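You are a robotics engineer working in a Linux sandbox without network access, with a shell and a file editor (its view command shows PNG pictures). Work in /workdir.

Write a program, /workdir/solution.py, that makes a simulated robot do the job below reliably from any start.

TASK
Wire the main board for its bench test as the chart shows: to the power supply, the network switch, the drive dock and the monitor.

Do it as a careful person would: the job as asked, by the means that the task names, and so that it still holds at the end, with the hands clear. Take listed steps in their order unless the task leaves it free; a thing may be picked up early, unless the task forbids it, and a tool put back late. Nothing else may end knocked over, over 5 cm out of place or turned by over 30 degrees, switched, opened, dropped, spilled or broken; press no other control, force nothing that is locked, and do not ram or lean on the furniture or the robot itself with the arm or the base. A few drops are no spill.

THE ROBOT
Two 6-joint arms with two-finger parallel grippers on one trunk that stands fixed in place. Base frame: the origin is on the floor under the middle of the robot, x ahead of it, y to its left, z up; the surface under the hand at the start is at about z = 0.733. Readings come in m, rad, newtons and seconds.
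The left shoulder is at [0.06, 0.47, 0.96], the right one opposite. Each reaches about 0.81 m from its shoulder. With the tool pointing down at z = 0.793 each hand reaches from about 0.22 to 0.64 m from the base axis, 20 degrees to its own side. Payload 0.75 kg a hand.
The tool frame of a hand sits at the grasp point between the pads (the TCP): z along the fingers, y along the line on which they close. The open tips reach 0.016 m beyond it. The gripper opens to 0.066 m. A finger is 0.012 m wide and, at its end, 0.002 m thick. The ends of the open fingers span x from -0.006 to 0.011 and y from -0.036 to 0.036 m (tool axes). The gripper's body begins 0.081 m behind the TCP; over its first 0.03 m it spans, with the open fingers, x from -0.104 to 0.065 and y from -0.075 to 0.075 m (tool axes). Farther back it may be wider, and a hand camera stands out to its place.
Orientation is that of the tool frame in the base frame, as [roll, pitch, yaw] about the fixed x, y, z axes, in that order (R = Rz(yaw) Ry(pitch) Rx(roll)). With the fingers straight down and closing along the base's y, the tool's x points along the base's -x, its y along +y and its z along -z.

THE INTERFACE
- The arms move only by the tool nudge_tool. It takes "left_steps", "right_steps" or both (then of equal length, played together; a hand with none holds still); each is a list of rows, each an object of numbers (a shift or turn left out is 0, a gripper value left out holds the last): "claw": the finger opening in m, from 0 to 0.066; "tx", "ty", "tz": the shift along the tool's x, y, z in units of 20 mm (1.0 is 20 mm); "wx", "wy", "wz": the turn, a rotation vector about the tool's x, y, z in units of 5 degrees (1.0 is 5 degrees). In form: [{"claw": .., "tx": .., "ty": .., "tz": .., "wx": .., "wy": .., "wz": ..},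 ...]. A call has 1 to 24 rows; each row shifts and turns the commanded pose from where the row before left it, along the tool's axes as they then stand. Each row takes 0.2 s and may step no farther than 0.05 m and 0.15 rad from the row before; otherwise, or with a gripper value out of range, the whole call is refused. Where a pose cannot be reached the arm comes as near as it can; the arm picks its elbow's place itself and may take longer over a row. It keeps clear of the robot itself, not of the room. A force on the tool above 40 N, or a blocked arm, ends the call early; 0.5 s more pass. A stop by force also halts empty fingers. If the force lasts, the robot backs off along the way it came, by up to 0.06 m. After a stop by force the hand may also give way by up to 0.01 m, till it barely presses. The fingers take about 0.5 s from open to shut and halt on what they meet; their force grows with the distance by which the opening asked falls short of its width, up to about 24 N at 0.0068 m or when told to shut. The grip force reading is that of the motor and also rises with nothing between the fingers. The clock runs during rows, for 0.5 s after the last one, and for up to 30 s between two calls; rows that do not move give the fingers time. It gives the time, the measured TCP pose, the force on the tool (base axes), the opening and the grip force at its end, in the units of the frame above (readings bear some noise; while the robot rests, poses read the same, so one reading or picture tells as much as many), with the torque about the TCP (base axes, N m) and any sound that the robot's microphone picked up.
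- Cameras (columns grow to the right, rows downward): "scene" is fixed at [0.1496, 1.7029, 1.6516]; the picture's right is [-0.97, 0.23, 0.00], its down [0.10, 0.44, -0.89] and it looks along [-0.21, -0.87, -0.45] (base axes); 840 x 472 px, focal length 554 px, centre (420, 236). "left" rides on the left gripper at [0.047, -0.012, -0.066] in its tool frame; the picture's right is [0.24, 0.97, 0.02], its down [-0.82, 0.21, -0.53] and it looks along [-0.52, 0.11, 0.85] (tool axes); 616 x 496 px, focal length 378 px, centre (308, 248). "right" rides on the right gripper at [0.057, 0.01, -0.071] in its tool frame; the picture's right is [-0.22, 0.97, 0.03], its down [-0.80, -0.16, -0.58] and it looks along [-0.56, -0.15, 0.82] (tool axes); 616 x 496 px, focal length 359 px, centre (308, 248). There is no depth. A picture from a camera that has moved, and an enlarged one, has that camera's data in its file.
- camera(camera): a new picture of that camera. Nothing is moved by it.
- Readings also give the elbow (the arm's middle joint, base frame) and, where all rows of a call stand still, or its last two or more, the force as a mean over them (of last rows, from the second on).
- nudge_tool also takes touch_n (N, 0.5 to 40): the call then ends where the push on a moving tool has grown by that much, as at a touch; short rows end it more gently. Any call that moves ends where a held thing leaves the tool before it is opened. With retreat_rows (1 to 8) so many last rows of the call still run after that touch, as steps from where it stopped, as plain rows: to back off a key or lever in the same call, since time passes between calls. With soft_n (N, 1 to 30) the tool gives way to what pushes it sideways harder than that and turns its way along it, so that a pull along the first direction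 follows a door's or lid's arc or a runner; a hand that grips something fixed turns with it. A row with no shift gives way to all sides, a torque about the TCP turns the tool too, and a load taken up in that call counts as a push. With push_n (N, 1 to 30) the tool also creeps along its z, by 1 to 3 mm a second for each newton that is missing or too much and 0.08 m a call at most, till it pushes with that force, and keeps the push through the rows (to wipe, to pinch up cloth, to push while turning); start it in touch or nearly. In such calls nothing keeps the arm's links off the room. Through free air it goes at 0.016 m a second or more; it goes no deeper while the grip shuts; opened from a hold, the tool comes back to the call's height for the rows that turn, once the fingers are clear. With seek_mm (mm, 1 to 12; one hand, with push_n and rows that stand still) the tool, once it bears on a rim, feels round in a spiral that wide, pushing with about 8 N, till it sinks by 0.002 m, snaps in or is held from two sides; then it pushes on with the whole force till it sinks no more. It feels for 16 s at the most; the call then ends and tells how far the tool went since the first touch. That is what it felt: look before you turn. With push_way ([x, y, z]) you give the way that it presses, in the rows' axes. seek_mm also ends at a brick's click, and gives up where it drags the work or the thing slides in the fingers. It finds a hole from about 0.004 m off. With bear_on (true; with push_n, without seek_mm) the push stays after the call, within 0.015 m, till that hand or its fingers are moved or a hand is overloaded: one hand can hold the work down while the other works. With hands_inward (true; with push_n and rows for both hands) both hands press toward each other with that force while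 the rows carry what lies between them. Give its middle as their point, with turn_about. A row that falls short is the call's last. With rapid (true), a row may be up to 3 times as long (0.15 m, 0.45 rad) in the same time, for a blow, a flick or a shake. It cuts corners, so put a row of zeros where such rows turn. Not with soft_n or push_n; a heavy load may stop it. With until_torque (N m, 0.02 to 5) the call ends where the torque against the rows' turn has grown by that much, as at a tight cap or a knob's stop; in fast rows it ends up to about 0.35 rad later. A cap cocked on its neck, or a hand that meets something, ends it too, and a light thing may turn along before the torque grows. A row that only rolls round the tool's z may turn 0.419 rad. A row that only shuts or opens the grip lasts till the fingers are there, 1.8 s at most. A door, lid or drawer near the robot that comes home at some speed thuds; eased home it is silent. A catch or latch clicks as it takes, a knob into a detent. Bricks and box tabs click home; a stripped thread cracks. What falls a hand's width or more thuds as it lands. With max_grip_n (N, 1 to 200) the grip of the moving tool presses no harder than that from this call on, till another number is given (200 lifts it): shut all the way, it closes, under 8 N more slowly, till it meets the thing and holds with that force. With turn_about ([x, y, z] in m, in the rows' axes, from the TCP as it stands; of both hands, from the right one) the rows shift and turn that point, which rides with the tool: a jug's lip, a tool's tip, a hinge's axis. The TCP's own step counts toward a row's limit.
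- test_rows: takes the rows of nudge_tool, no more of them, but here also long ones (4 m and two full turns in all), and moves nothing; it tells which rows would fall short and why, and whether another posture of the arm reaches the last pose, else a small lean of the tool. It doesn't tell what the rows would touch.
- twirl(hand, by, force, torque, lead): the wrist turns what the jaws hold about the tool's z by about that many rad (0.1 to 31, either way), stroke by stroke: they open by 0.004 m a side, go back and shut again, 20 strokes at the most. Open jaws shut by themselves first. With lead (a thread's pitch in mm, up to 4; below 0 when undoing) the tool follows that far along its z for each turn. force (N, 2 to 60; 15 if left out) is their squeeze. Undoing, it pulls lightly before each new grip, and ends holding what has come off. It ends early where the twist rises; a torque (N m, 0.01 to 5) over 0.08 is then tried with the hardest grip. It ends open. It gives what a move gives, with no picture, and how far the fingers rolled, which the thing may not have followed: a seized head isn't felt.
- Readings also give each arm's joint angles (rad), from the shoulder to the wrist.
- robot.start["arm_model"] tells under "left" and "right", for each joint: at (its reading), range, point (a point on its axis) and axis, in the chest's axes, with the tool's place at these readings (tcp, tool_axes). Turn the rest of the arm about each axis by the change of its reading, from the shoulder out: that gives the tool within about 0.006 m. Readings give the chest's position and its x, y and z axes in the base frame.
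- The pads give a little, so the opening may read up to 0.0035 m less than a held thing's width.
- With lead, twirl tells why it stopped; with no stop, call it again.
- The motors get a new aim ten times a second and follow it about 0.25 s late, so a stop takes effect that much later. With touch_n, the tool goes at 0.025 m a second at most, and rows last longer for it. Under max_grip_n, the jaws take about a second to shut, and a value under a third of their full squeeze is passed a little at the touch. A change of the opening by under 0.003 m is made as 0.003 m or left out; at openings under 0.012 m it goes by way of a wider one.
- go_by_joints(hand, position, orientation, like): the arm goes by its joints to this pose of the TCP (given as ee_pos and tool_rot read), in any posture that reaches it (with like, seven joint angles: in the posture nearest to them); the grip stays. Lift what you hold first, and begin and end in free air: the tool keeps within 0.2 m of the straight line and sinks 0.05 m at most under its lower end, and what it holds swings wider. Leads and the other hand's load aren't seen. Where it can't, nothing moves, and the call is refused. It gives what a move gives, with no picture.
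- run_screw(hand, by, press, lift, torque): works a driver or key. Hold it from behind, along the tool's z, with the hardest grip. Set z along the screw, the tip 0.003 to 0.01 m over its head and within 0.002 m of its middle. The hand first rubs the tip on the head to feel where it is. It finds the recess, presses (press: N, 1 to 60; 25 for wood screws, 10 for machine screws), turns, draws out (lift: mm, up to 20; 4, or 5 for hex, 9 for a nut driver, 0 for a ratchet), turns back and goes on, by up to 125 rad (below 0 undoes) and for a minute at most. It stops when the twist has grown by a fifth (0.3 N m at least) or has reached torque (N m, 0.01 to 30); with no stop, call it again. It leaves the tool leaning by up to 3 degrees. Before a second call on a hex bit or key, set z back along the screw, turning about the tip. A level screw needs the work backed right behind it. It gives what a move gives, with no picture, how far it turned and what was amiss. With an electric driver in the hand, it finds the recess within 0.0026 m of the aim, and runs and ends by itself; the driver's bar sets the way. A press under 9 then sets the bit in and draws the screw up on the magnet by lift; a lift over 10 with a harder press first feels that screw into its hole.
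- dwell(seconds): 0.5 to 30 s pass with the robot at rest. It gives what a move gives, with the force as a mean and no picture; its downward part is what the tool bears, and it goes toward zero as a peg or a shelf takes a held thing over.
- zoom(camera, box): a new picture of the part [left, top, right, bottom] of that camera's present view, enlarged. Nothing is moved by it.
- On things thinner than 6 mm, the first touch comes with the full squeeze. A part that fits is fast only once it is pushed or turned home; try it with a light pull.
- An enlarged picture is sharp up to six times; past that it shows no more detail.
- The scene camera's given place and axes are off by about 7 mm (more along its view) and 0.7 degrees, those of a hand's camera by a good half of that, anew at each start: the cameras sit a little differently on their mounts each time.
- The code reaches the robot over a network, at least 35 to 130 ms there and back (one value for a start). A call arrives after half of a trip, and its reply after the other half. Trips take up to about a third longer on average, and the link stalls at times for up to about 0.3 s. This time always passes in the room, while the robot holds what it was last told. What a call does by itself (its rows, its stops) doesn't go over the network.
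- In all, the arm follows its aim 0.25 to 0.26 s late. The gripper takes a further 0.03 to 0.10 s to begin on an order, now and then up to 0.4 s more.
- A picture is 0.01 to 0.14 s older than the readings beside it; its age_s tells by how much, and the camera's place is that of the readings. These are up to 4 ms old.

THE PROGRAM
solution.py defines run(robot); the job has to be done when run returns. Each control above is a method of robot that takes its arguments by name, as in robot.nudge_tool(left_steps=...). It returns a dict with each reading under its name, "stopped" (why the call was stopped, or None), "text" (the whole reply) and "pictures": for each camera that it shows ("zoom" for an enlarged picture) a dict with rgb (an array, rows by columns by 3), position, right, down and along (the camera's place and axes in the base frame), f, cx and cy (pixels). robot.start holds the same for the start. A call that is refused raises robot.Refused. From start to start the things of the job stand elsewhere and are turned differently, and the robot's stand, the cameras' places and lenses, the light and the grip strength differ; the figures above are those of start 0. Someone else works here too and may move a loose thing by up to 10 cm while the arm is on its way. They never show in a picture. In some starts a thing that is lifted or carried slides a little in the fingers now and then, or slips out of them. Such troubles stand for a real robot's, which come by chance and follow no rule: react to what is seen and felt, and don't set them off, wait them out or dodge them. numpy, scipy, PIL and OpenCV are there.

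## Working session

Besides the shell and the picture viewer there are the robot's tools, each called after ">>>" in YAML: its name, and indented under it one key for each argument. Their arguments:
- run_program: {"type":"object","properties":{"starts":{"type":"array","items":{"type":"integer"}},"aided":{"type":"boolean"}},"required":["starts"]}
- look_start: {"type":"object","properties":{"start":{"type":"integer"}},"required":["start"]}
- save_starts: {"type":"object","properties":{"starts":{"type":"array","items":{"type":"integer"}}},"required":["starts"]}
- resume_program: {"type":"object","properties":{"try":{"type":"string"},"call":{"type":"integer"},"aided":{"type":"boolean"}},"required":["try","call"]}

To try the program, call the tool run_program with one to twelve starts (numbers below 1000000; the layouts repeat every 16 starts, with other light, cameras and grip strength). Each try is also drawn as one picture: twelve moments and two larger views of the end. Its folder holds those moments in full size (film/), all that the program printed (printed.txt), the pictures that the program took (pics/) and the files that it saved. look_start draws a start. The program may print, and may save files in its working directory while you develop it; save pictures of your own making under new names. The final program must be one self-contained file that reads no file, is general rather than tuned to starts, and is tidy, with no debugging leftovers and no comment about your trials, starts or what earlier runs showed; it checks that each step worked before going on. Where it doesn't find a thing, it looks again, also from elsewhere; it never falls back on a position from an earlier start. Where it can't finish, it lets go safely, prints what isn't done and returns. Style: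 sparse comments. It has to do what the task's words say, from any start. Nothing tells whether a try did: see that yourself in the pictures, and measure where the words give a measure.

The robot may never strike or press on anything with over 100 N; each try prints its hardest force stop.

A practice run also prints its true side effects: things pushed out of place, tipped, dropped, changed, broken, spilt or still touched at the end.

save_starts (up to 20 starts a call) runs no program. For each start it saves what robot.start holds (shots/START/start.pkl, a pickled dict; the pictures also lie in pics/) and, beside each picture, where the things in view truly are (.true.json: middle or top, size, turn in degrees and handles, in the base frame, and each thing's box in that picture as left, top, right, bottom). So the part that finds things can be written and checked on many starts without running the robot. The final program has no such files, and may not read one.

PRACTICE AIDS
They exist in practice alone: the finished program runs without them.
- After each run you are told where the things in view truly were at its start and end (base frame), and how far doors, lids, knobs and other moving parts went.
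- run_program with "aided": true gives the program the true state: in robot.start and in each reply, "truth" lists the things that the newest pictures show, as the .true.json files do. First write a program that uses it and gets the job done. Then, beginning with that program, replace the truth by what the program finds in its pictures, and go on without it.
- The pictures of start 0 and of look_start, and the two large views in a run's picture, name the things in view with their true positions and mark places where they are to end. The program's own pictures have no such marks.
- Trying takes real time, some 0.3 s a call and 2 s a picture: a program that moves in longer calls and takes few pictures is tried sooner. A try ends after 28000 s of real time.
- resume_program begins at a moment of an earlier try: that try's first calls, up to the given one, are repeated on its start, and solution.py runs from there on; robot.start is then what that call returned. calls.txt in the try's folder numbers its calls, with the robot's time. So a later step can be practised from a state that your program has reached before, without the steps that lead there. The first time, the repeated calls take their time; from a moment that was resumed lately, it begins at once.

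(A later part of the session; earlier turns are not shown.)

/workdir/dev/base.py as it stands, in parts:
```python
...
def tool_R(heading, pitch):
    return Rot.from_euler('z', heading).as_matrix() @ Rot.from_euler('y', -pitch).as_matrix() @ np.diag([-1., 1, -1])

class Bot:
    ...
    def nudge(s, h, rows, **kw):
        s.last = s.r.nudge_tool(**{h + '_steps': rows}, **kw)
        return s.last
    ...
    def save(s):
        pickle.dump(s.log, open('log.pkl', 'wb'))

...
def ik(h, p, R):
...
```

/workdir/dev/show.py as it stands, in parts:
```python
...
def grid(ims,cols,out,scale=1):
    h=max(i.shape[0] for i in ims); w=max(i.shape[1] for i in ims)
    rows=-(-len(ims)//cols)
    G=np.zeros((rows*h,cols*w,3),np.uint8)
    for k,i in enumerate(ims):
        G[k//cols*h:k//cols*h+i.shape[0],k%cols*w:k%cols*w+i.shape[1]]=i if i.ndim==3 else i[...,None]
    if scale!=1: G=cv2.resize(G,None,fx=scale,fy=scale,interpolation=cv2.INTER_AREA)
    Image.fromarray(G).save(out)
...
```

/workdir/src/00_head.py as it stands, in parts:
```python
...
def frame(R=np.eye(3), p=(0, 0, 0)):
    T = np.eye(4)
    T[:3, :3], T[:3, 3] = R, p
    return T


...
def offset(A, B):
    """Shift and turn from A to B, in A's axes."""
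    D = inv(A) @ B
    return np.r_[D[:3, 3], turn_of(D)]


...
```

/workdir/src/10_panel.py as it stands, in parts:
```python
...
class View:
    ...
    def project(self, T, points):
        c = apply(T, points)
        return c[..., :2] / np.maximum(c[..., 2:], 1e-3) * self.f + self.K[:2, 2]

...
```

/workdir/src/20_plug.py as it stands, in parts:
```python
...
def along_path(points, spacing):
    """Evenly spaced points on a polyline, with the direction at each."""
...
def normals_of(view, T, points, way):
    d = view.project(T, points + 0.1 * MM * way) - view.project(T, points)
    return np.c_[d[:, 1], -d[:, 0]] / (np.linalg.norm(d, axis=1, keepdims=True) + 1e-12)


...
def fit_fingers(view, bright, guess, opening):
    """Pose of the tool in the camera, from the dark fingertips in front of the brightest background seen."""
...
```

```bash
cd /workdir && cat src/20_plug.py src/30_kin.py && cat dev/base.py dev/lib.py dev/show.py
```

```text
# ---------------------------------------------------------------- plugs and fingers

# Weights on log R, G, B that rise on a plug, and how far below the plug's own value its edge lies.
TINT = {
    "red": ((1, -1, 0), 0.3, 0.7),
    "yellow": ((0.3, 0.7, -1), 0.35, 0.8),
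    "blue": ((-1, 0, 1.25), 0.17, 0.47),
    "white": ((2.2, 0, -1.2), 0.3, 0.7),
}
RELIEF = (10, 4.12, 3.0)
CABLE_RADIUS = 2.3
FINGER_END = np.array([(-10.5, 2.3, -10), (-2.2, 0, 15), (7.8, 0, 15), (7.8, 1.5, 15), (11.8, 10.4, -5)]) * MM


def ring(x, radius, n=36):
    a = np.linspace(0, 2 * np.pi, n, endpoint=False)
    return np.c_[np.full(n, x), radius * np.cos(a), radius * np.sin(a)]


@functools.cache
def plug_parts(colour):
    """Convex point clouds of a plug's body and its strain relief."""
    length, width, height = CHART[colour].body
    arc = np.linspace(0, np.pi / 2, 5)
    if colour == "red":
        body = np.vstack([ring(x + sign * 0.9 * (np.sin(a) - 1), width / 2 + 0.9 * (np.cos(a) - 1))
                          for x, sign in ((0, 1), (-length, -1)) for a in arc])
    else:
        corner = np.array([(np.sin(a), np.cos(a) * np.cos(b), np.cos(a) * np.sin(b)) for a in arc for b in arc])
        corner = 2 * (corner - 1) + np.array([length, width, height]) / 2
        body = np.vstack([corner * (x, y, z) for x in (1, -1) for y in (1, -1) for z in (1, -1)])
        body[:, 0] -= length / 2
    return body * MM, np.vstack([ring(-length, RELIEF[1]), ring(-length - RELIEF[0], RELIEF[2])]) * MM


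def along_path(points, spacing):
    """Evenly spaced points on a polyline, with the direction at each."""
    run = np.r_[0, np.cumsum(np.linalg.norm(np.diff(points, axis=0), axis=1))]
    at = np.arange(spacing / 2, run[-1], spacing)
    k = np.searchsorted(run, at) - 1
    way = (points[k + 1] - points[k]) / (run[k + 1] - run[k])[:, None]
    return points[k] + way * (at - run[k])[:, None], way


def normals_of(view, T, points, way):
    d = view.project(T, points + 0.1 * MM * way) - view.project(T, points)
    return np.c_[d[:, 1], -d[:, 0]] / (np.linalg.norm(d, axis=1, keepdims=True) + 1e-12)


def plug_outline(view, colour, T):
    """Points on the plug's outline and their outward normals in the picture."""
    clouds = plug_parts(colour)
    pixels = [view.project(T, cloud).astype(np.float32) for cloud in clouds]
    hulls = [cv2.convexHull(uv, returnPoints=False)[:, 0] for uv in pixels]
    margin = 0.8 * MM * view.f / max(T[2, 3], 0.02)
    points, normals = [], []
    for k in (0, 1):
        p, way = along_path(clouds[k][np.r_[hulls[k], hulls[k][0]]], MM)
        other = pixels[1 - k][hulls[1 - k]]
        free = np.array([cv2.pointPolygonTest(other, tuple(uv), True) < -margin for uv in view.project(T, p)])
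        if k:
            free &= abs(way[:, 0]) > 0.9
        points.append(p[free])
        normals.append(normals_of(view, T, p, way)[free])
    return np.vstack(points), np.vstack(normals)


def sample(image, uv):
    uv = np.asarray(uv, np.float32)
    return cv2.remap(image, uv[..., 0], uv[..., 1], cv2.INTER_LINEAR, borderMode=cv2.BORDER_REPLICATE)


def find_edges(view, field, uv, normals, reach, sharp=None):
    """Where the field falls along each normal, in pixels from uv, and whether it does."""
    t = np.arange(-round(reach) - 6, round(reach) + 7)
    rays = uv[:, None] + t[:, None] * normals[:, None]
    profile = sample(field, rays)
    fall = (profile[:, :-4] - profile[:, 4:]) * (0.5 + 0.5 * profile[:, :-4])
    j = (fall[:, 4:-4] * (1 - 0.5 * (t[6:-6] / (reach + 1)) ** 2)).argmax(axis=1) + 4
    rows = np.arange(len(uv))
    found = (fall[rows, j] > 0.22) & view.inside(uv, 3)
    if sharp is not None:
        colours = sample(sharp, rays)
        fall = np.linalg.norm(colours[:, 1:-3] - colours[:, 3:-1], axis=2)
        j = j - 2 + fall[rows[:, None], j[:, None] + np.arange(-2, 3)].argmax(axis=1)
    return t[j + 2] + vertex(fall[rows, j - 1], fall[rows, j], fall[rows, j + 1]), found


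def ramp(value, zero, one):
    return np.clip((value - zero) / (one - zero), 0, 1)


def plug_field(view, colour, T):
    """1 where the picture has the colour of the plug that is thought to be at T, else 0."""
    weights, near, far = TINT[colour]
    logs = np.log(blur(view.rgb, 0.8) + 15)
    tint = logs @ np.float32(weights)
    length, _, height = CHART[colour].body
    spots = np.array([[(-x * length, y, height / 2) for x in np.linspace(0.2, 0.85, 8)] for y in (-3, 0, 3)])
    uv = view.project(T, spots * MM)
    own = np.percentile(sample(tint, uv), 60)
    if colour in ("red", "yellow"):
        near, far = near * max(1, own / 1.1), far * max(1, own / 1.1)
    field = ramp(tint, own - far, own - near)
    if colour == "white":
        warmth = logs[..., 0] - logs[..., 2]
        field *= ramp(warmth - np.median(sample(warmth, uv)), 0.5, 0.25)
    return field.astype(np.float32)


def fit_plug(view, colour, guess, slack, reach=3):
    """Pose of a plug in the camera (nominal scale) and the share of its outline that was found."""
    T = guess
    sharp = blur(view.rgb, 0.7)
    for stage, span in enumerate((reach, reach, reach * 0.7, 1.5, 1.5, 1.0, 0.7, 0.7)):
        if T[2, 3] < 0.03:
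            return guess, 0.0
        if stage in (0, 3):
            field = plug_field(view, colour, T)
        per_mm = view.f * MM / T[2, 3]
        points, normals = plug_outline(view, colour, T)
        error, found = find_edges(view, field, view.project(T, points), normals, max(2.5, span * per_mm),
                                  sharp if stage > 3 else None)
        J = np.einsum("nk,nkj->nj", normals, view.jacobian(T, points))
        T = robust_step(J[found], error[found], max(0.6, 0.2 * span * per_mm), T, guess, slack)
    return T, float(np.mean(found & (abs(error) < max(1.0, 0.3 * per_mm))))


def colour_masks(view, mat):
    """Soft masks of the four lead colours, judged against the colour of the mat."""
    r, g, b = np.moveaxis(np.log(blur(view.rgb, 0.8) + 12) - np.log(mat + 12), 2, 0)
    warm, green = r - b, g - (r + b) / 2
    masks = {
        "red": np.minimum(ramp(r - g, 0.45, 0.75), ramp(green, -0.05, -0.2)),
        "yellow": np.minimum(ramp(g - b, 0.5, 0.8), ramp(r - g, -0.1, 0.05)),
        "blue": np.minimum(ramp(warm, -0.2, -0.45), ramp(b, -0.9, -0.6)),
        "white": np.min([ramp(r + 1.2 * warm, 0.35, 0.65), ramp(warm, 0.02, 0.1), ramp(warm, 0.7, 0.55),
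                         ramp(r, -0.1, 0.1)], axis=0),
    }
    return {colour: mask.astype(np.float32) for colour, mask in masks.items()}


def best_cover(view, colour, mask, poses, shifts):
    """Of these poses, each tried with these shifts (camera axes), the one whose outline suits the mask."""
    best = (-1, None)
    for T in poses:
        points, normals = plug_outline(view, colour, T)
        uv = view.project(np.eye(4), apply(T, points)[::2] + shifts[:, None])
        out = normals[::2] * 2 * MM * view.f / T[2, 3]
        score = (sample(mask, uv - out) - 0.8 * sample(mask, uv + out)).mean(axis=1)
        if score.max() > best[0]:
            best = (score.max(), frame(p=shifts[score.argmax()]) @ T)
    return best


def lying_plugs(view, camera, table_z, colour, mask, allowed):
    """World poses (nominal scale) of the plugs of one colour that lie on the table, with their quality."""
    length, width, height = CHART[colour].body
    z = table_z + height / 2 * MM
    corner = camera[:2, 3] + 0.2 * camera[:2, 2] - 0.3
    to_camera = inv(camera)
    H = view.K @ np.c_[to_camera[:3, :2] * MM, apply(to_camera, (*corner, z))]
    top = cv2.warpPerspective(mask, H, (600, 600), flags=cv2.INTER_LINEAR | cv2.WARP_INVERSE_MAP)
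    thick = cv2.distanceTransform((top > 0.5).astype(np.uint8), cv2.DIST_L2, 5)
    rows, columns = np.nonzero((thick > 0.36 * width) & (thick < 22))
    spots = np.c_[corner + np.c_[columns, rows] * MM, np.full(len(rows), z)][np.argsort(-thick[rows, columns])]
    spots = spots[allowed(spots) & (apply(to_camera, spots)[:, 2] > 0.06)]
    steps = np.arange(-12, 13, 2) * MM
    shifts = np.array([(x, y, 0) for x in steps for y in steps]) @ camera[:3, :3]
    plugs = []
    for _ in range(8):
        if not len(spots):
            break
        poses = [to_camera @ upright(spots[0], a * DEG) @ shift(length / 2 * MM) for a in range(0, 360, 10)]
        score, T = best_cover(view, colour, mask, poses, shifts)
        spots = spots[np.linalg.norm(spots - spots[0], axis=1) > 0.014]
        if score < 0.4:
            continue
        T, quality = fit_plug(view, colour, T, [5 * MM, 5 * MM, 0.5 * MM, 1.5 * DEG, 1 * DEG, 8 * DEG])
        if quality > 0.45:
            plug = camera @ T
            local = apply(inv(plug), spots) / MM
            spots = spots[(abs(local[:, 0] + length / 2 + 4) > length / 2 + 8) | (abs(local[:, 1]) > width / 2 + 3)]
            plugs.append((plug, quality))
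    return plugs


def fit_fingers(view, bright, guess, opening):
    """Pose of the tool in the camera, from the dark fingertips in front of the brightest background seen."""
    field = ramp(np.log(blur(bright, 0.8) + 15), np.log(55), np.log(135)).astype(np.float32)
    path = FINGER_END + (0, opening / 2, 0)
    points, way = (np.vstack(part) for part in zip(along_path(path[::-1], MM), along_path(path * (1, -1, 1), MM)))
    normals = normals_of(view, guess, points, way)
    steps = np.arange(-9, 9.1, 1) * MM
    shifts = np.array([(x, y, z) for x in steps for y in steps for z in steps[::3]])
    uv = view.project(np.eye(4), apply(guess, points) + shifts[:, None])
    score = (sample(field, uv + 4 * normals) - sample(field, uv - 4 * normals)).mean(axis=1)
    T = frame(p=shifts[score.argmax()]) @ guess
    for span in (8, 6, 4, 3, 3):
        error, found = find_edges(view, 1 - field, view.project(T, points), normals, span, bright[..., None] * np.ones(2, np.float32))
        J = np.einsum("nk,nkj->nj", normals, view.jacobian(T, points))
        T = robust_step(J[found], error[found], 0.25 * span, T, guess, [3 * MM] * 3 + [0.1 * DEG] * 3)
    return T, float(np.mean(found & (abs(error) < 1.5)))


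# ---------------------------------------------------------------- arms

class Kinematics:
    """A six-joint arm with a spherical wrist, from the robot's own description of it."""

    def __init__(self, model, chest):
        self.at, self.range = np.array(model["at"]), np.array(model["range"])
        self.points, self.axes = np.array(model["point"]) + chest, np.array(model["axis"])
        axes = Rotation.from_matrix(np.array(model["tool_axes"]).T).as_matrix()
        self.home = frame(axes, np.array(model["tcp"]) + chest)
        self.shoulder, elbow, wrist = self.points[[1, 3, 5]]
        self.upper, self.fore = norm(elbow - self.shoulder), norm(wrist - elbow)
        self.hand = norm(self.home[:3, 3] - wrist)
        self.upper_zero = np.arctan2(elbow[2] - self.shoulder[2],
                                     np.cross(self.axes[1], [0, 0, 1]) @ (elbow - self.shoulder)) + self.at[1]
        self.sense = np.sign(self.axes[0, 2])

    def forward(self, q):
        T = np.eye(4)
        for point, axis, angle in zip(self.points, self.axes, q - self.at):
            R = turn(axis * angle)
            T = T @ frame(R, point - R @ point)
        return T @ self.home

    def stretch(self, T):
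        return norm(T[:3, 3] - self.hand * T[:3, 2] - self.shoulder) / (self.upper + self.fore)

    def joints(self, T):
        """The posture with the wrist bent downward."""
        w = T[:3, 3] - self.hand * T[:3, 2] - self.shoulder
        d, a, b = norm(w), self.upper, self.fore
        azimuth, rise = np.arctan2(w[1], w[0]), np.arcsin(w[2] / d)
        upper = rise + np.arccos(np.clip((a * a + d * d - b * b) / (2 * a * d), -1, 1))
        fore = rise - np.arccos(np.clip((b * b + d * d - a * a) / (2 * b * d), -1, 1))
        M = (turn([0, 0, azimuth]) @ turn([0, -fore, 0])).T @ np.c_[T[:3, 2], T[:3, 1], -T[:3, 0]]
        lift = self.upper_zero - upper
        return np.array([self.sense * azimuth, lift, 0, np.pi / 2 - lift - fore,
                         self.sense * np.arctan2(M[1, 0], -M[2, 0]), np.arccos(np.clip(M[0, 0], -1, 1)),
                         self.sense * np.arctan2(M[0, 1], M[0, 2])])
import pickle
import numpy as np
import cv2
from PIL import Image
from scipy.spatial.transform import Rotation as Rot
np.set_printoptions(precision=4, suppress=True, linewidth=200)

def rpy(v): return Rot.from_euler('xyz', v).as_matrix()
def tool_R(heading, pitch):
    return Rot.from_euler('z', heading).as_matrix() @ Rot.from_euler('y', -pitch).as_matrix() @ np.diag([-1., 1, -1])

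class Bot:
    def __init__(s, robot):
        s.r = robot; s.last = robot.start; s.log = []
    def pose(s, h):
        return np.array(s.last[h + '_ee_pos']), rpy(s.last[h + '_tool_rot'])
    def rows(s, h, p, R, claw=None, step=0.03, ang=0.12):
        p0, R0 = s.pose(h)
        w = Rot.from_matrix(R0.T @ R).as_rotvec()
        n = int(max(1, np.ceil(np.linalg.norm(p - p0) / step), np.ceil(np.linalg.norm(w) / ang)))
        n = min(n, 24)
        rows = []
        for i in range(n):
            Ri = R0 @ Rot.from_rotvec(w * i / n).as_matrix()
            t = Ri.T @ (p - p0) / n / 0.02
            ww = np.degrees(w / n) / 5
            row = dict(tx=t[0], ty=t[1], tz=t[2], wx=ww[0], wy=ww[1], wz=ww[2])
            if claw is not None: row['claw'] = claw
            rows.append({k: float(v) for k, v in row.items()})
        return rows
    def nudge(s, h, rows, **kw):
        s.last = s.r.nudge_tool(**{h + '_steps': rows}, **kw)
        return s.last
    def go(s, h, p, R, claw=None, step=0.03, ang=0.12, quiet=False, **kw):
        p = np.array(p, float)
        s.nudge(h, s.rows(h, p, R, claw, step, ang), **kw)
        p1, R1 = s.pose(h)
        if not quiet:
            print(h, 't%.1f' % s.last['time'], 'err mm', ((p1 - p) * 1e3).round(1), 'deg', np.degrees(Rot.from_matrix(R1 @ R.T).as_rotvec()).round(2), 'F', s.last[h + '_force'], 'w', s.last[h + '_gripper_width'], s.last['stopped'])
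        return s.last
    def pic(s, h, name, box=None):
        r = s.r.camera(camera=h) if box is None else s.r.zoom(camera=h, box=[int(b) for b in box])
        P = r['pictures'][h if box is None else 'zoom']
        s.log.append((name, h, P, {k: v for k, v in s.last.items() if k != 'pictures'}, r.get('truth')))
        return r
    def save(s):
        pickle.dump(s.log, open('log.pkl', 'wb'))

def camR(P): return np.array([P['right'], P['down'], P['along']], float).T
def proj(P, X):
    c = (np.atleast_2d(X) - P['position']) @ camR(P)
    return np.c_[P['f'] * c[:, 0] / c[:, 2] + P['cx'], P['f'] * c[:, 1] / c[:, 2] + P['cy']]
def mount(start, h):
    P = start['pictures'][h]; R = rpy(start[h + '_tool_rot'])
    return R.T @ (np.array(P['position']) - start[h + '_ee_pos']), R.T @ camR(P)
def look_at(b, h, X, heading, pitch, dist, dv=-0.25):
    t, M = mount(b.r.start, h)
    R = tool_R(np.radians(heading), np.radians(pitch))
    d = R @ M @ np.array([0, dv, 1.]); d /= np.linalg.norm(d)
    p = np.array(X) - d * dist - R @ t
    b.go(h, p, R)
def box_around(uv, m):
    lo, hi = uv.min(0) - m, uv.max(0) + m
    c = (lo + hi) / 2; w = min(616, max(hi[0] - lo[0], (hi[1] - lo[1]) * 616 / 496, 103)); hh = w * 496 / 616
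    c = np.clip(c, [w / 2, hh / 2], [616 - w / 2, 496 - hh / 2])
    return [c[0] - w / 2, c[1] - hh / 2, c[0] + w / 2, c[1] + hh / 2]

def rot(ax, a): return Rot.from_euler(ax, a).as_matrix()
T0 = rot('y', -np.pi / 2) @ np.diag([-1., 1, -1])
def ik(h, p, R):
    sg = -1 if h == 'left' else 1
    L1, L2 = 0.3059, 0.3
    w = np.array(p) - 0.2 * R[:, 2] - [0.06, -sg * 0.47, 0.96]
    d = np.linalg.norm(w); az = np.arctan2(w[1], w[0]); el = np.arcsin(w[2] / d)
    e1 = el + np.arccos(np.clip((L1**2 + d * d - L2**2) / (2 * L1 * d), -1, 1))
    e2 = el - np.arccos(np.clip((L2**2 + d * d - L1**2) / (2 * L2 * d), -1, 1))
    a, b, c = Rot.from_matrix((rot('z', az) @ rot('y', -e2)).T @ R @ T0.T).as_euler('XYX')
    q2 = 1.3748 - e1
    wrap = lambda x: (x + np.pi) % (2 * np.pi) - np.pi
    base = [sg * az, q2, 0, np.pi / 2 - q2 - e2]
    return d, np.array(base + [sg * a, b, sg * c]), np.array(base + [sg * wrap(a + np.pi), -b, sg * wrap(c + np.pi)])
import glob,pickle,sys,time
for f in sorted(glob.glob('/workdir/src/*.py')): exec(compile(open(f).read(),f,'exec'))
from show import grid
np.set_printoptions(precision=3, suppress=True, linewidth=200)
NAMES={'bench power supply':'supply','network switch':'switch','drive dock':'dock','test monitor':'monitor','main board test rig':'board'}
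def truth_of(L):
    D={};PL={}
    for e in L:
        T=e[4]
        if isinstance(T,dict): T=T['things']
        for t in T or []:
            if t['name'] in NAMES: D[NAMES[t['name']]]=t
            if t['name'].endswith('plug'): PL[tuple(t['centre'])]=t
    return D,list(PL.values())
import pickle,sys,numpy as np,cv2
from PIL import Image
def grid(ims,cols,out,scale=1):
    h=max(i.shape[0] for i in ims); w=max(i.shape[1] for i in ims)
    rows=-(-len(ims)//cols)
    G=np.zeros((rows*h,cols*w,3),np.uint8)
    for k,i in enumerate(ims):
        G[k//cols*h:k//cols*h+i.shape[0],k%cols*w:k%cols*w+i.shape[1]]=i if i.ndim==3 else i[...,None]
    if scale!=1: G=cv2.resize(G,None,fx=scale,fy=scale,interpolation=cv2.INTER_AREA)
    Image.fromarray(G).save(out)
if __name__=='__main__':
    L=pickle.load(open(sys.argv[1]+'/log.pkl','rb'))
    idx=eval(sys.argv[2]) if len(sys.argv)>2 and sys.argv[2]!='all' else range(len(L))
    ims=[]
    for i in idx:
        im=L[i][2]['rgb']
        im=np.ascontiguousarray(im[::-1,::-1] if L[i][1]!='scene' else im)
        cv2.putText(im,f'{i} {L[i][0]}',(5,20),0,.6,(255,255,0),1)
        ims.append(im)
    grid(ims,int(sys.argv[3]) if len(sys.argv)>3 else 3,'v/a.png',float(sys.argv[4]) if len(sys.argv)>4 else 1)
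```

View /workdir/start0/pics/000_scene.png

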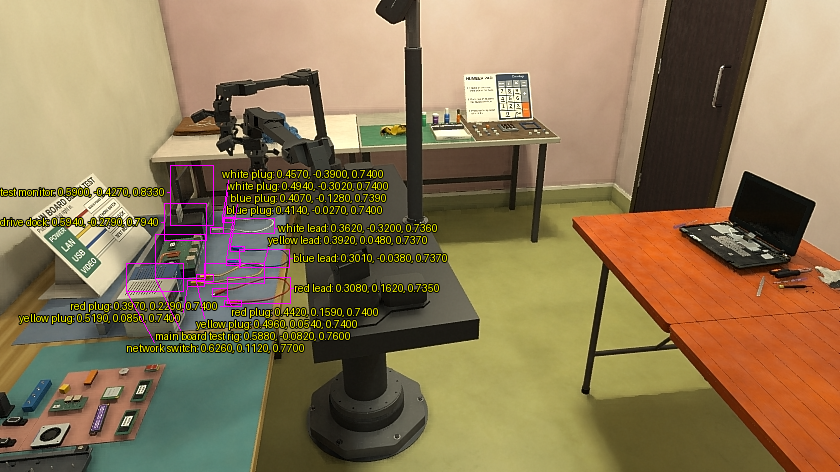

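```bash
cd /workdir && python3 dev/show.py runs/005_start0 all 4 0.6 && cat dev/e3.py && wc dev/t.py dev/t2.py && cat dev/t2.py | head -70; python3 -c "
import pickle
L=pickle.load(open('runs/005_start0/log.pkl','rb'))
print([(e[0],e[1]) for e in L]); print(L[3][3].keys()); print(L[3][3]['text']); print(L[3][4])
" | cut -c1-2500
```

```text
def run(robot):
    b = Bot(robot)
    def gj(h,p,R):
        d,q,_=ik(h,p,R)
        b.last=robot.go_by_joints(hand=h,position=list(map(float,p)),orientation=list(map(float,Rot.from_matrix(R).as_euler('xyz'))),like=list(map(float,q)))
    gj('right',[0.33,-0.42,0.98],tool_R(0,0))
    for h,sg in (('left',1),('right',-1)):
        for y in (0.04,0.22,0.40):
            gj(h,[0.29,sg*y,0.92],tool_R(-sg*0.12,np.radians(38)))
            b.pic(h,'far')
        for y in (0.38,0.22,0.06):
            gj(h,[0.36,sg*y,0.93],tool_R(-sg*0.12,np.radians(10)))
            b.pic(h,'top')
        gj(h,[0.33,sg*0.42,0.98],tool_R(0,0))
    b.save()
  32  157 2018 dev/t.py
  27   90 1486 dev/t2.py
  59  247 3504 total
from lib import *
import lib
F=pickle.load(open('dev/plugfits.pkl','rb'))
def setd(c,d):
    w=CHART[c].body[1]; CHART[c]=CHART[c]._replace(body=(d[0],w,w if c=='red' else d[1])); ROUND[:]=[d[2]]*2; lib.RELIEF=tuple(d[3:6]); plug_parts.cache_clear()
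for c in F:
    d=np.array([30,CHART[c].body[2],1.3,10,4,3.]); setd(c,d)
    V=[]
    for z,T in F[c]:
        T,q=fit_plug(z,c,T,[.02]*3+[.2]*3)
        if q>.6: V.append([z,T])
    for it in range(3):
        PT=[]
        for z,T in V:
            p,n=plug_outline(z,c,T); uv=z.project(T,p); e,f=find_edges(z,plug_field(z,c,T),uv,n,8,blur(z.rgb,.7)); PT.append(((uv+e[:,None]*n)[f],(p[:,0]<-d[0]*MM-1e-5)[f]))
        def res(x):
            setd(c,x[:6]); out=[]
            for k,((z,T),(uv,part)) in enumerate(zip(V,PT)):
                T=moved(T,x[6+6*k:][:6]*[MM,MM,MM,DEG,DEG,DEG]); hs=[cv2.convexHull(z.project(T,cl).astype(np.float32)) for cl in plug_parts(c)]
                out+=[cv2.pointPolygonTest(hs[int(b)],tuple(u),True) for u,b in zip(uv,part)]
            return np.r_[out,x[6:]*.05,(x[:6]-d)*.5]
        x=np.r_[d,np.zeros(6*len(V))]
        for k in range(4):
            e=res(x); J=np.array([(res(x+.03*np.eye(len(x))[j])-e)/.03 for j in range(len(x))]).T; w=1/(1+(e/.7)**2)**2; x-=np.linalg.solve((J.T*w)@J,(J.T*w)@e)
        d=x[:6]; setd(c,d)
        for k in range(len(V)): V[k][1]=moved(V[k][1],x[6+6*k:][:6]*[MM,MM,MM,DEG,DEG,DEG])
    print(c,len(V),d.round(2),'med res px',np.median(abs(e)).round(2))
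[('far', 'left'), ('far', 'left'), ('far', 'left'), ('top', 'left'), ('top', 'left'), ('top', 'left'), ('far', 'right'), ('far', 'right'), ('far', 'right'), ('top', 'right'), ('top', 'right'), ('top', 'right')]
dict_keys(['stopped', 'text', 'time', 'left_ee_pos', 'left_tool_rot', 'left_force', 'left_wrist_torque', 'left_gripper_width', 'left_gripper_force', 'left_joint angles', 'left_elbow', 'right_ee_pos', 'right_tool_rot', 'right_force', 'right_wrist_torque', 'right_gripper_width', 'right_gripper_force', 'right_joint angles', 'right_elbow', 'chest position', 'chest axes', 'truth'])
time: 7.9
left_ee_pos: [0.3549, 0.3816, 0.9252]
left_tool_rot: [3.134, 0.166, 3.016]
left_force: [-5.1, 1.8, -1.0]
left_wrist_torque: [-0.02, -0.21, -0.03]
left_gripper_width: 0.0661
left_gripper_force: 0.1
left_joint angles: [0.316, -0.155, 0.0, 2.225, -0.047, 0.913, 0.216]
left_elbow: [0.0723, 0.4659, 1.2661]
right_ee_pos: [0.3291, -0.4198, 0.9752]
right_tool_rot: [3.142, -0.021, -3.14]
right_force: [5.3, 1.7, 1.8]
right_wrist_torque: [-0.08, 0.16, -0.05]
right_gripper_width: 0.0661
right_gripper_force: 0.2
right_joint angles: [0.183, -0.222, 0.0, 2.101, 0.003, 1.285, 0.178]
right_elbow: [0.052, -0.4708, 1.266]
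chest position: [0.0, -0.0, 0.9602]
chest axes: [[1.0, 0.0, 0.0], [0.0, 1.0, 0.0], [0.0, 0.0, 1.0]]
[{'name': 'red lead', 'centre': [0.308, 0.162, 0.735], 'corners': [[0.235, 0.183, 0.734], [0.277, 0.105, 0.736], [0.422, 0.148, 0.741], [0.375, 0.23, 0.739]], 'top_z': 0.741}, {'name': 'red plug', 'centre': [0.397, 0.229, 0.74], 'size': [0.013, 0.013, 0.048], 'yaw': -92.0, 'tilt': 90, 'foot_top_z': [0.733, 0.746]}, {'name': 'red plug', 'centre': [0.442, 0.159, 0.74], 'size': [0.013, 0.013, 0.048], 'yaw': -63.0, 'tilt': 88, 'foot_top_z': [0.733, 0.747]}, {'name': 'yellow lead', 'centre': [0.392, 0.048, 0.737], 'corners': [[0.317, 0.039, 0.735], [0.357, -0.011, 0.735], [0.496, 0.089, 0.74], [0.496, 0.089, 0.74]], 'top_z': 0.74}, {'name': 'yellow plug', 'centre': [0.519, 0.085, 0.74], 'size': [0.016, 0.014, 0.052], 'yaw': -100.0, 'tilt': 90, 'foot_top_z': [0.733, 0.747]}, {'name': 'yellow plug', 'centre': [0.496, 0.054, 0.74], 'size': [0.016, 0.014, 0.052], 'yaw': -83.0, 'tilt': 90, 'foot_top_z': [0.733, 0.747]}, {'name': 'blue lead', 'centre': [0.301, -0.038, 0.737], 'corners': [[0.249, -0.077, 0.735], [0.388, -0.118, 0.739], [0.395, -0.017, 0.741], [0.257, 0.022, 0.735]], 'top_z': 0.741}, {'name': 'blue plug', 'centre': [0.414, -0.027, 0.74], 'size': [0.018, 0.012, 0.048], 'yaw': -118.0, 'tilt': 87, 'foot_top_z': [0.733, 0.747]}, {'name': 'blue plug', 'centre': [0.407, -0.128, 0.739], 'size': [0.018, 0.012, 0.048], 'yaw': -117.0, 'tilt': 90, 'foot_top_z': [0.733, 0.745]}, {'name': 'white lead', 'centre': [0.362, -0.32, 0.736], 'corners': [[0.291, -0.346, 0.735], [0.436, -0.384, 0.74], [0.472, -0.302, 0.74], [0.33, -0.264, 0.735]], 'top_z': 0.74}, {'name': 'white plug', 'centre': [0.494, -0.302, 0.74], 'size': [0.021, 0.013, 0.048], 'yaw': -92.0, 'tilt': 90, 'foot_top_z': [0.733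, 0.746]}, {'name': 'white plug', 'centre': [0.457, -0.39, 0.74], 'size': [0.021, 0.013, 0.048], 'yaw': -108.0, 'tilt': 90, 'foot_top_z': [0.733, 0.746]}, {'name': 'bench power supply', 'centre': [0.592, 0.293, 0.796], 'size': [0.097, 0.135, 0.127], 'yaw': -97.0, 'tilt': 0, 'foot_top_z': [0.733, 0.86]}, {'name': 'wireless card', 'centre': [0.57, 0.494, 0.746], 'size': [0.024, 0.032, 0.004], 'yaw': -95.0, 'tilt': 0, 'foot_top_z': [0.744, 0.748]}, {'name': 'test monitor', 'centre': [0.59, -0.427, 0.833], 'size': [0.165, 0.127, 0.2], 'yaw': -95.0, 'tilt': 0, 'foot_top_z': [0.733, 0.933]}, {'name': 'green memory card', 'centre': [0.577, 0.573, 0.746], 'size': [0.072, 0.032, 0.003], 'yaw': -95.0, 'tilt': 0, 'foot_top_z': [0.744, 0.747]}]
```

View /workdir/v/a.png

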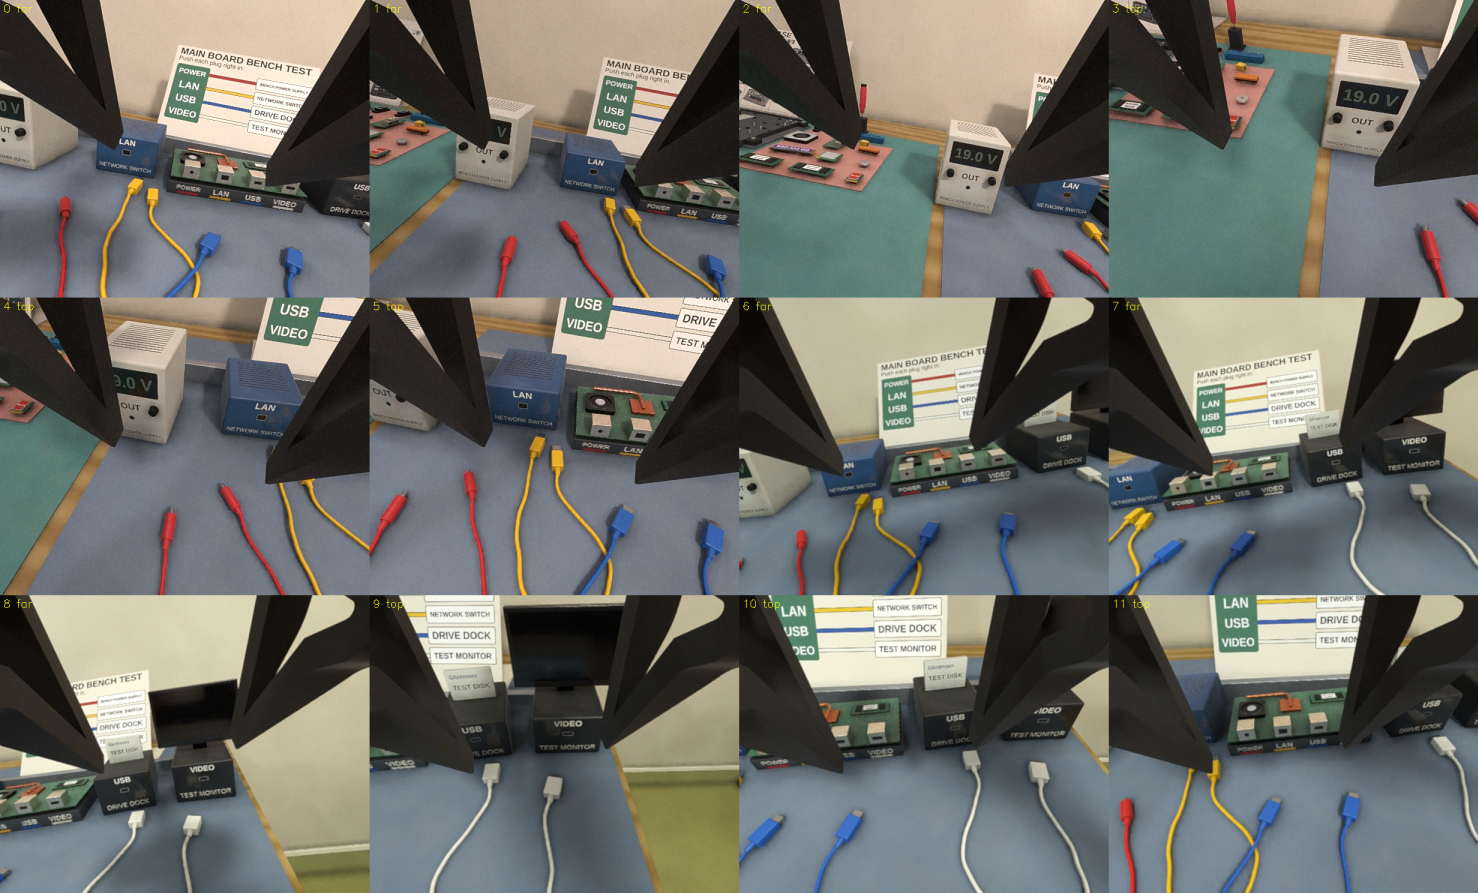

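```bash
cd /workdir && cat > dev/t.py <<'E'
from lib import *
ims=[]
for st in range(12):
    L=pickle.load(open(f'runs/005_start{st}/log.pkl','rb'))
    S=pickle.load(open(f'shots/{st}/start.pkl','rb'))
    for h in ('left','right'):
        P=[e[2] for e in L if e[1]==h]
        bright=np.percentile(np.array([p['rgb'].max(2) for p in P],np.float32),80,axis=0).astype(np.float32)
        v=View(S['pictures'][h])
        tool=frame(Rotation.from_euler('xyz',S[h+'_tool_rot']).as_matrix(),S[h+'_ee_pos'])
        g=inv(v.pose)@tool
        T,q=fit_fingers(v,bright,g,S[h+'_gripper_width'])
        print(st,h,round(q,2),(offset(g,T)[:3]/MM).round(1))
        if st<2:
            im=np.dstack([bright.astype(np.uint8)]*3).copy()
            path = FINGER_END + (0, S[h+'_gripper_width'] / 2, 0)
            points, way = (np.vstack(part) for part in zip(along_path(path[::-1], MM), along_path(path * (1, -1, 1), MM)))
            n=normals_of(v,g,points,way)
            for uv,nn in zip(v.project(g,points),n):
                cv2.line(im,tuple(uv.astype(int)),tuple((uv+6*nn).astype(int)),(0,255,0)); cv2.circle(im,tuple(uv.astype(int)),1,(255,0,0))
            ims.append(im)
grid(ims,2,'v/a.png')
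E
PYTHONPATH=dev python3 dev/t.py | head -4
```

```text
Traceback (most recent call last):
  File "/workdir/dev/t.py", line 1, in <module>
    from lib import *
  File "/workdir/dev/lib.py", line 2, in <module>
    for f in sorted(glob.glob('/workdir/src/*.py')): exec(compile(open(f).read(),f,'exec'))
                                                     ~~~~^^^^^^^^^^^^^^^^^^^^^^^^^^^^^^^^^^
  File "/workdir/src/00_head.py", line 10, in <module>
    import cv2
ModuleNotFoundError: No module named 'cv2'
```

View /workdir/v/a.png

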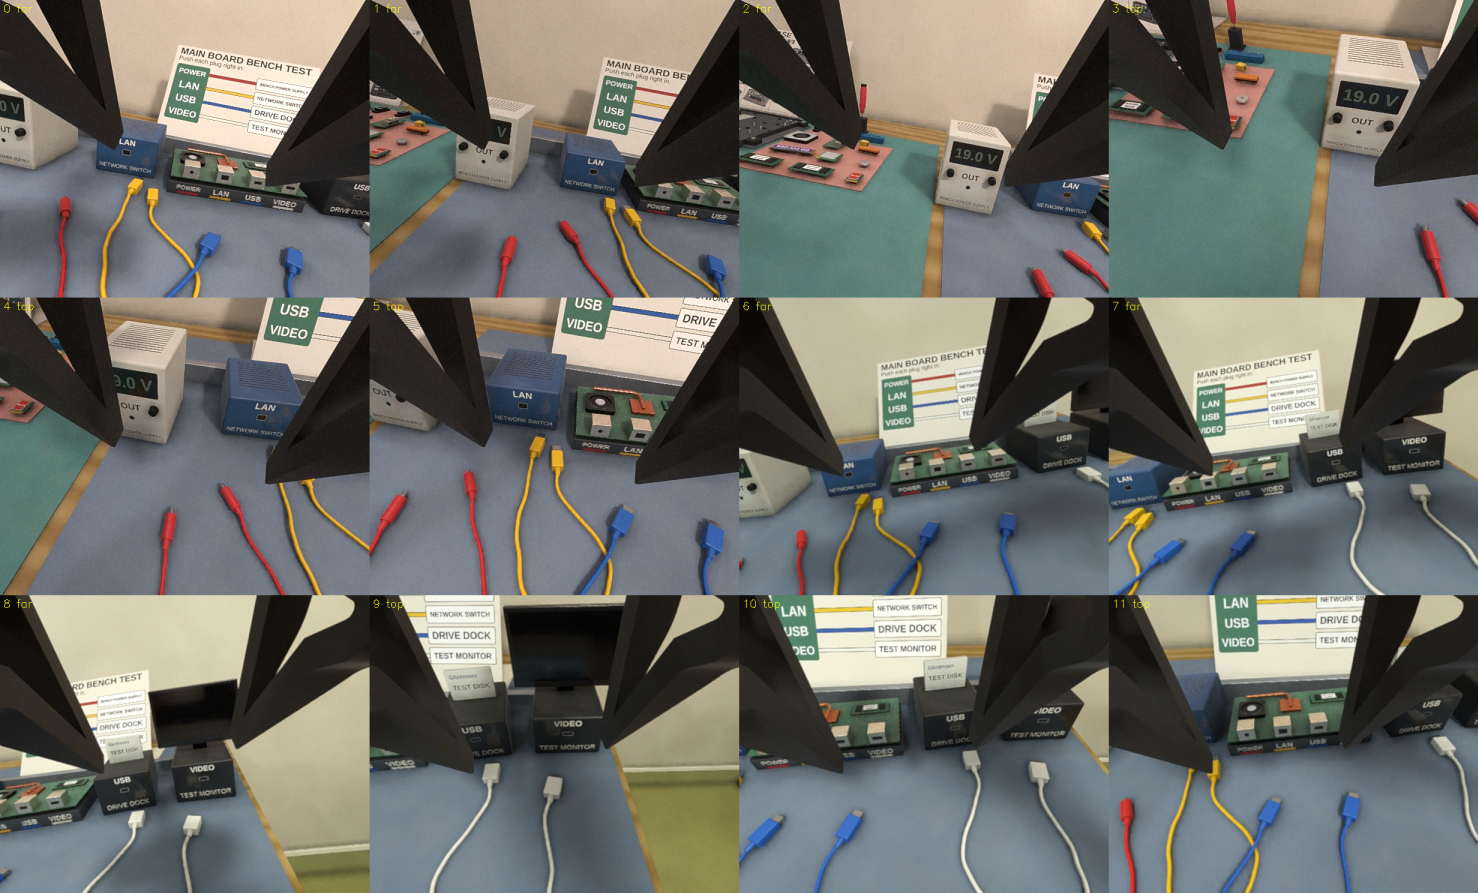

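```bash
cd /workdir && python3 dev/t.py > /tmp/o; head -4 /tmp/o; python3 -c "
from PIL import Image
i=Image.open('v/a.png'); i.crop((0,0,1232,496)).save('v/a.png')"
```

```text
0 left 0.03 [-2.2 10.4 -5.8]
0 right 0.03 [-10.5   6.2  -4.7]
1 left 0.01 [-10.1  -4.   -4.9]
1 right 0.04 [ -2.4 -10.3  -5.6]
```

View /workdir/v/a.png

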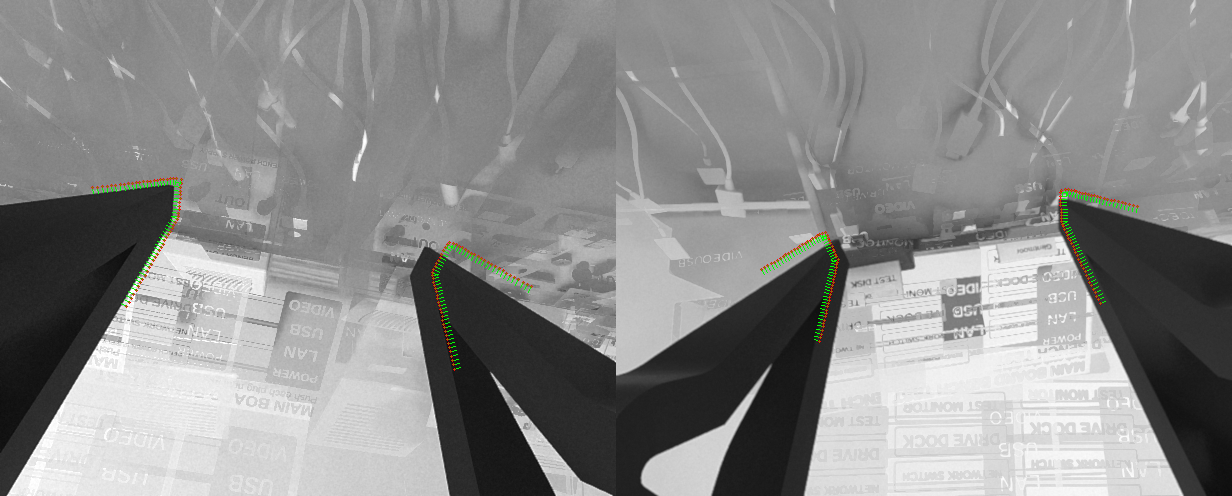

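```bash
cd /workdir && sed -i 's/    normals = normals_of(view, guess, points, way)/    normals = -normals_of(view, guess, points, way)/' src/20_plug.py && sed -i 's/for uv,nn in zip(v.project(g,points),n)/for uv,nn in zip(v.project(T,points),n)/' dev/t.py && python3 dev/t.py > /tmp/o; cat /tmp/o; python3 -c "
from PIL import Image
i=Image.open('v/a.png'); i.crop((0,0,1232,496)).save('v/a.png')"
```

```text
0 left 1.0 [-4.8 -3.2  5.1]
0 right 1.0 [-5.5  0.5  4.9]
1 left 1.0 [ 2.3 -0.5  2.1]
1 right 1.0 [-5.3  2.9  8.8]
2 left 0.99 [ 6.1  2.6 -2.4]
2 right 1.0 [-4.2 -2.4  7.6]
3 left 1.0 [ 1.5  6.3 -1.6]
3 right 1.0 [-5.6 -1.1  1.7]
4 left 0.99 [-4.5  3.8 11.1]
4 right 1.0 [-3.9  3.3  4. ]
5 left 0.99 [0.8 1.6 4.5]
5 right 1.0 [1.2 1.3 5.5]
6 left 1.0 [-0.2  0.7 -0.7]
6 right 1.0 [-1.   0.3 -0.9]
7 left 0.99 [ 1.9 -1.8 -0. ]
7 right 0.99 [0.3 0.  1.5]
8 left 1.0 [1.6 4.4 3.1]
8 right 0.99 [2.8 0.8 3.3]
9 left 1.0 [-1.6  0.7  7.7]
9 right 0.98 [ 4.5  3.8 -8.2]
10 left 0.99 [-5.4 -1.7 10.6]
10 right 1.0 [0.1 2.1 5.3]
11 left 0.99 [3.  0.8 5.8]
11 right 1.0 [-3.6  0.2  4.7]
```

View /workdir/v/a.png

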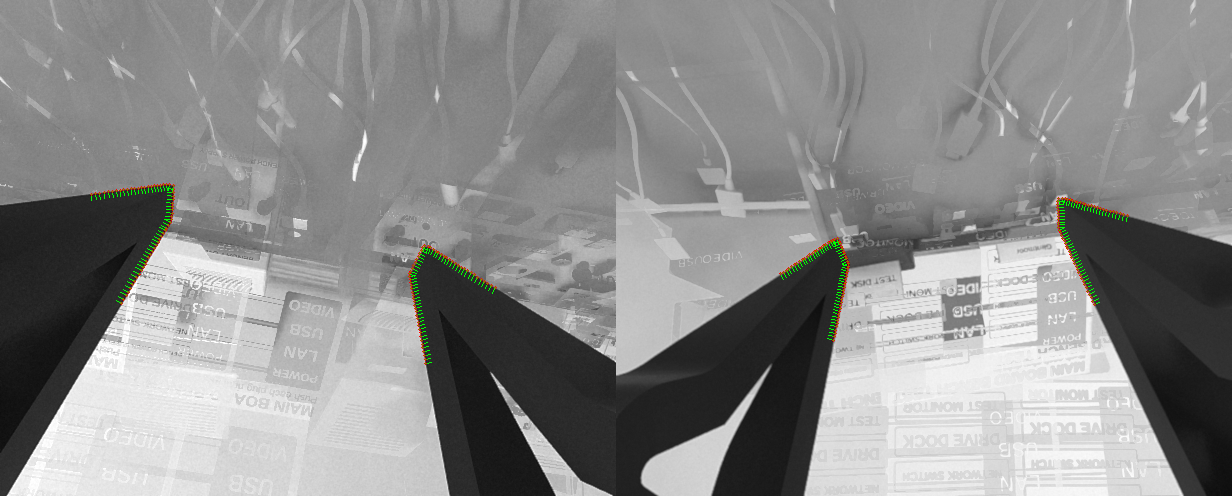

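```bash
cd /workdir && cat dev/e4.py; cat > dev/t.py <<'E'
from lib import *
L=pickle.load(open(f'runs/006_start13/log.pkl','rb'))
S=pickle.load(open(f'shots/13/start.pkl','rb'))
for dg in (0,-1,-2):
  for e in L:
    h=e[1]
    if e[2]['f']>600: continue
    bright=e[2]['rgb'].max(2).astype(np.float32)
    v=View(S['pictures'][h])
    tool=frame(Rotation.from_euler('xyz',S[h+'_tool_rot']).as_matrix(),S[h+'_ee_pos'])
    g=inv(v.pose)@tool
    T,q=fit_fingers(v,bright,g,e[3][h+'_gripper_width']+dg*MM)
    print(dg,h,e[3][h+'_gripper_width'],round(q,2),(offset(g,T)[:3]/MM).round(1))
E
python3 dev/t.py
```

```text
def run(robot):
    b = Bot(robot)
    def gj(h,p,R):
        d,q,_=ik(h,p,R)
        b.last=robot.go_by_joints(hand=h,position=list(map(float,p)),orientation=list(map(float,Rot.from_matrix(R).as_euler('xyz'))),like=list(map(float,q)))
    for h,sg in (('left',1),('right',-1)):
        gj(h,[0.5,sg*0.3,1.25],tool_R(0,np.radians(75)))
        t,M=mount(robot.start,h)
        for claw in (0.066,0.04,0.018,0.0):
            b.nudge(h,[dict(claw=claw)]*3)
            P=b.pic(h,'f%.3f'%claw)['pictures'][h]
            if claw in (0.04,0.018):
                p,R=b.pose(h); b.pic(h,'z%.3f'%claw,box_around(proj(P,p+R@[0,0,0.005]),100))
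    b.save()
0 left 0.066 0.99 [ 1.   1.9 -2.2]
0 left 0.0399 0.99 [ 1.1  1.9 -2.3]
0 left 0.018 0.89 [-0.7  3.   1.6]
0 left 0.0 0.38 [-0.6  2.8 -0.7]
0 right 0.066 1.0 [-0.4  0.5  1.1]
0 right 0.0399 1.0 [-0.3  0.5  0.9]
0 right 0.018 0.87 [-0.3  0.5  0.8]
0 right 0.0 0.38 [-0.8  0.3  0.5]
-1 left 0.066 0.99 [ 1.7  1.6 -3.6]
-1 left 0.0399 0.99 [ 2.3  1.4 -4.6]
-1 left 0.018 0.89 [ 1.9  1.9 -3.5]
-1 left 0.0 0.36 [-0.3  2.6 -0.5]
-1 right 0.066 1.0 [ 0.3  0.7 -0.3]
-1 right 0.0399 1.0 [ 0.9  0.8 -1.5]
-1 right 0.018 0.89 [ 2.5  1.3 -4.7]
-1 right 0.0 0.38 [-0.6  0.4  0.6]
-2 left 0.066 0.99 [ 2.4  1.4 -5. ]
-2 left 0.0399 0.99 [ 3.4  0.9 -6.9]
-2 left 0.018 0.92 [ 4.5  0.8 -8.5]
-2 left 0.0 0.4 [ 0.5  2.1 -1.3]
-2 right 0.066 1.0 [ 1.   0.9 -1.8]
-2 right 0.0399 1.0 [ 2.1  1.1 -3.9]
-2 right 0.018 0.87 [  5.4   2.  -10.7]
-2 right 0.0 0.41 [ 0.2  0.7 -0.1]
```

```bash
cd /workdir && cat > dev/e5.py <<'E'
def run(robot):
    b = Bot(robot)
    out=[]
    def gj(h,p,R):
        d,q,_=ik(h,p,R)
        b.last=robot.go_by_joints(hand=h,position=list(map(float,p)),orientation=list(map(float,Rot.from_matrix(R).as_euler('xyz'))),like=list(map(float,q)))
    gj('right',[0.33,-0.42,0.98],tool_R(0,0))
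    for h,p in (('left',[0.42,0.12,0.85]),('right',[0.40,-0.3,0.85])):
        p=np.array(p); R=tool_R(0,np.radians(22))
        gj(h,p,R)
        def step(d,w=(0,0,0),n=1,wait=0):
            nonlocal p,R
            t=R.T@np.array(d)/0.02/n; w=np.array(w,float)
            row=dict(tx=t[0],ty=t[1],tz=t[2],wx=w[0]/5/n,wy=w[1]/5/n,wz=w[2]/5/n)
            b.nudge(h,[{k:float(v) for k,v in row.items()}]*n+[{}]*wait)
            p=p+d; R=R@Rot.from_rotvec(np.radians(w)).as_matrix()
            out.append((h,p.copy(),R.copy(),{k:v for k,v in b.last.items() if k not in('pictures','truth')}))
        step([0,0,0]); step([0,0,0],wait=5)
        for ax in range(3):
            for sg in (1,-1,-1,1):
                for k in range(6): step(np.eye(3)[ax]*sg*0.0015)
        for ax in range(3):
            for sg in (1,-1,-1,1):
                for k in range(3): step([0,0,0],np.eye(3)[ax]*sg*0.7)
        rng=np.random.default_rng(0)
        for k in range(10):
            d=rng.normal(0,0.012,3); step(d,n=3); step([0,0,0],wait=3); step(-d,n=3)
        gj(h,[0.33,np.sign(p[1])*0.42,0.98],tool_R(0,0))
    pickle.dump(out,open('log.pkl','wb'))
E
cat dev/base.py dev/e5.py > solution.py
```

```text
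(no output)
```

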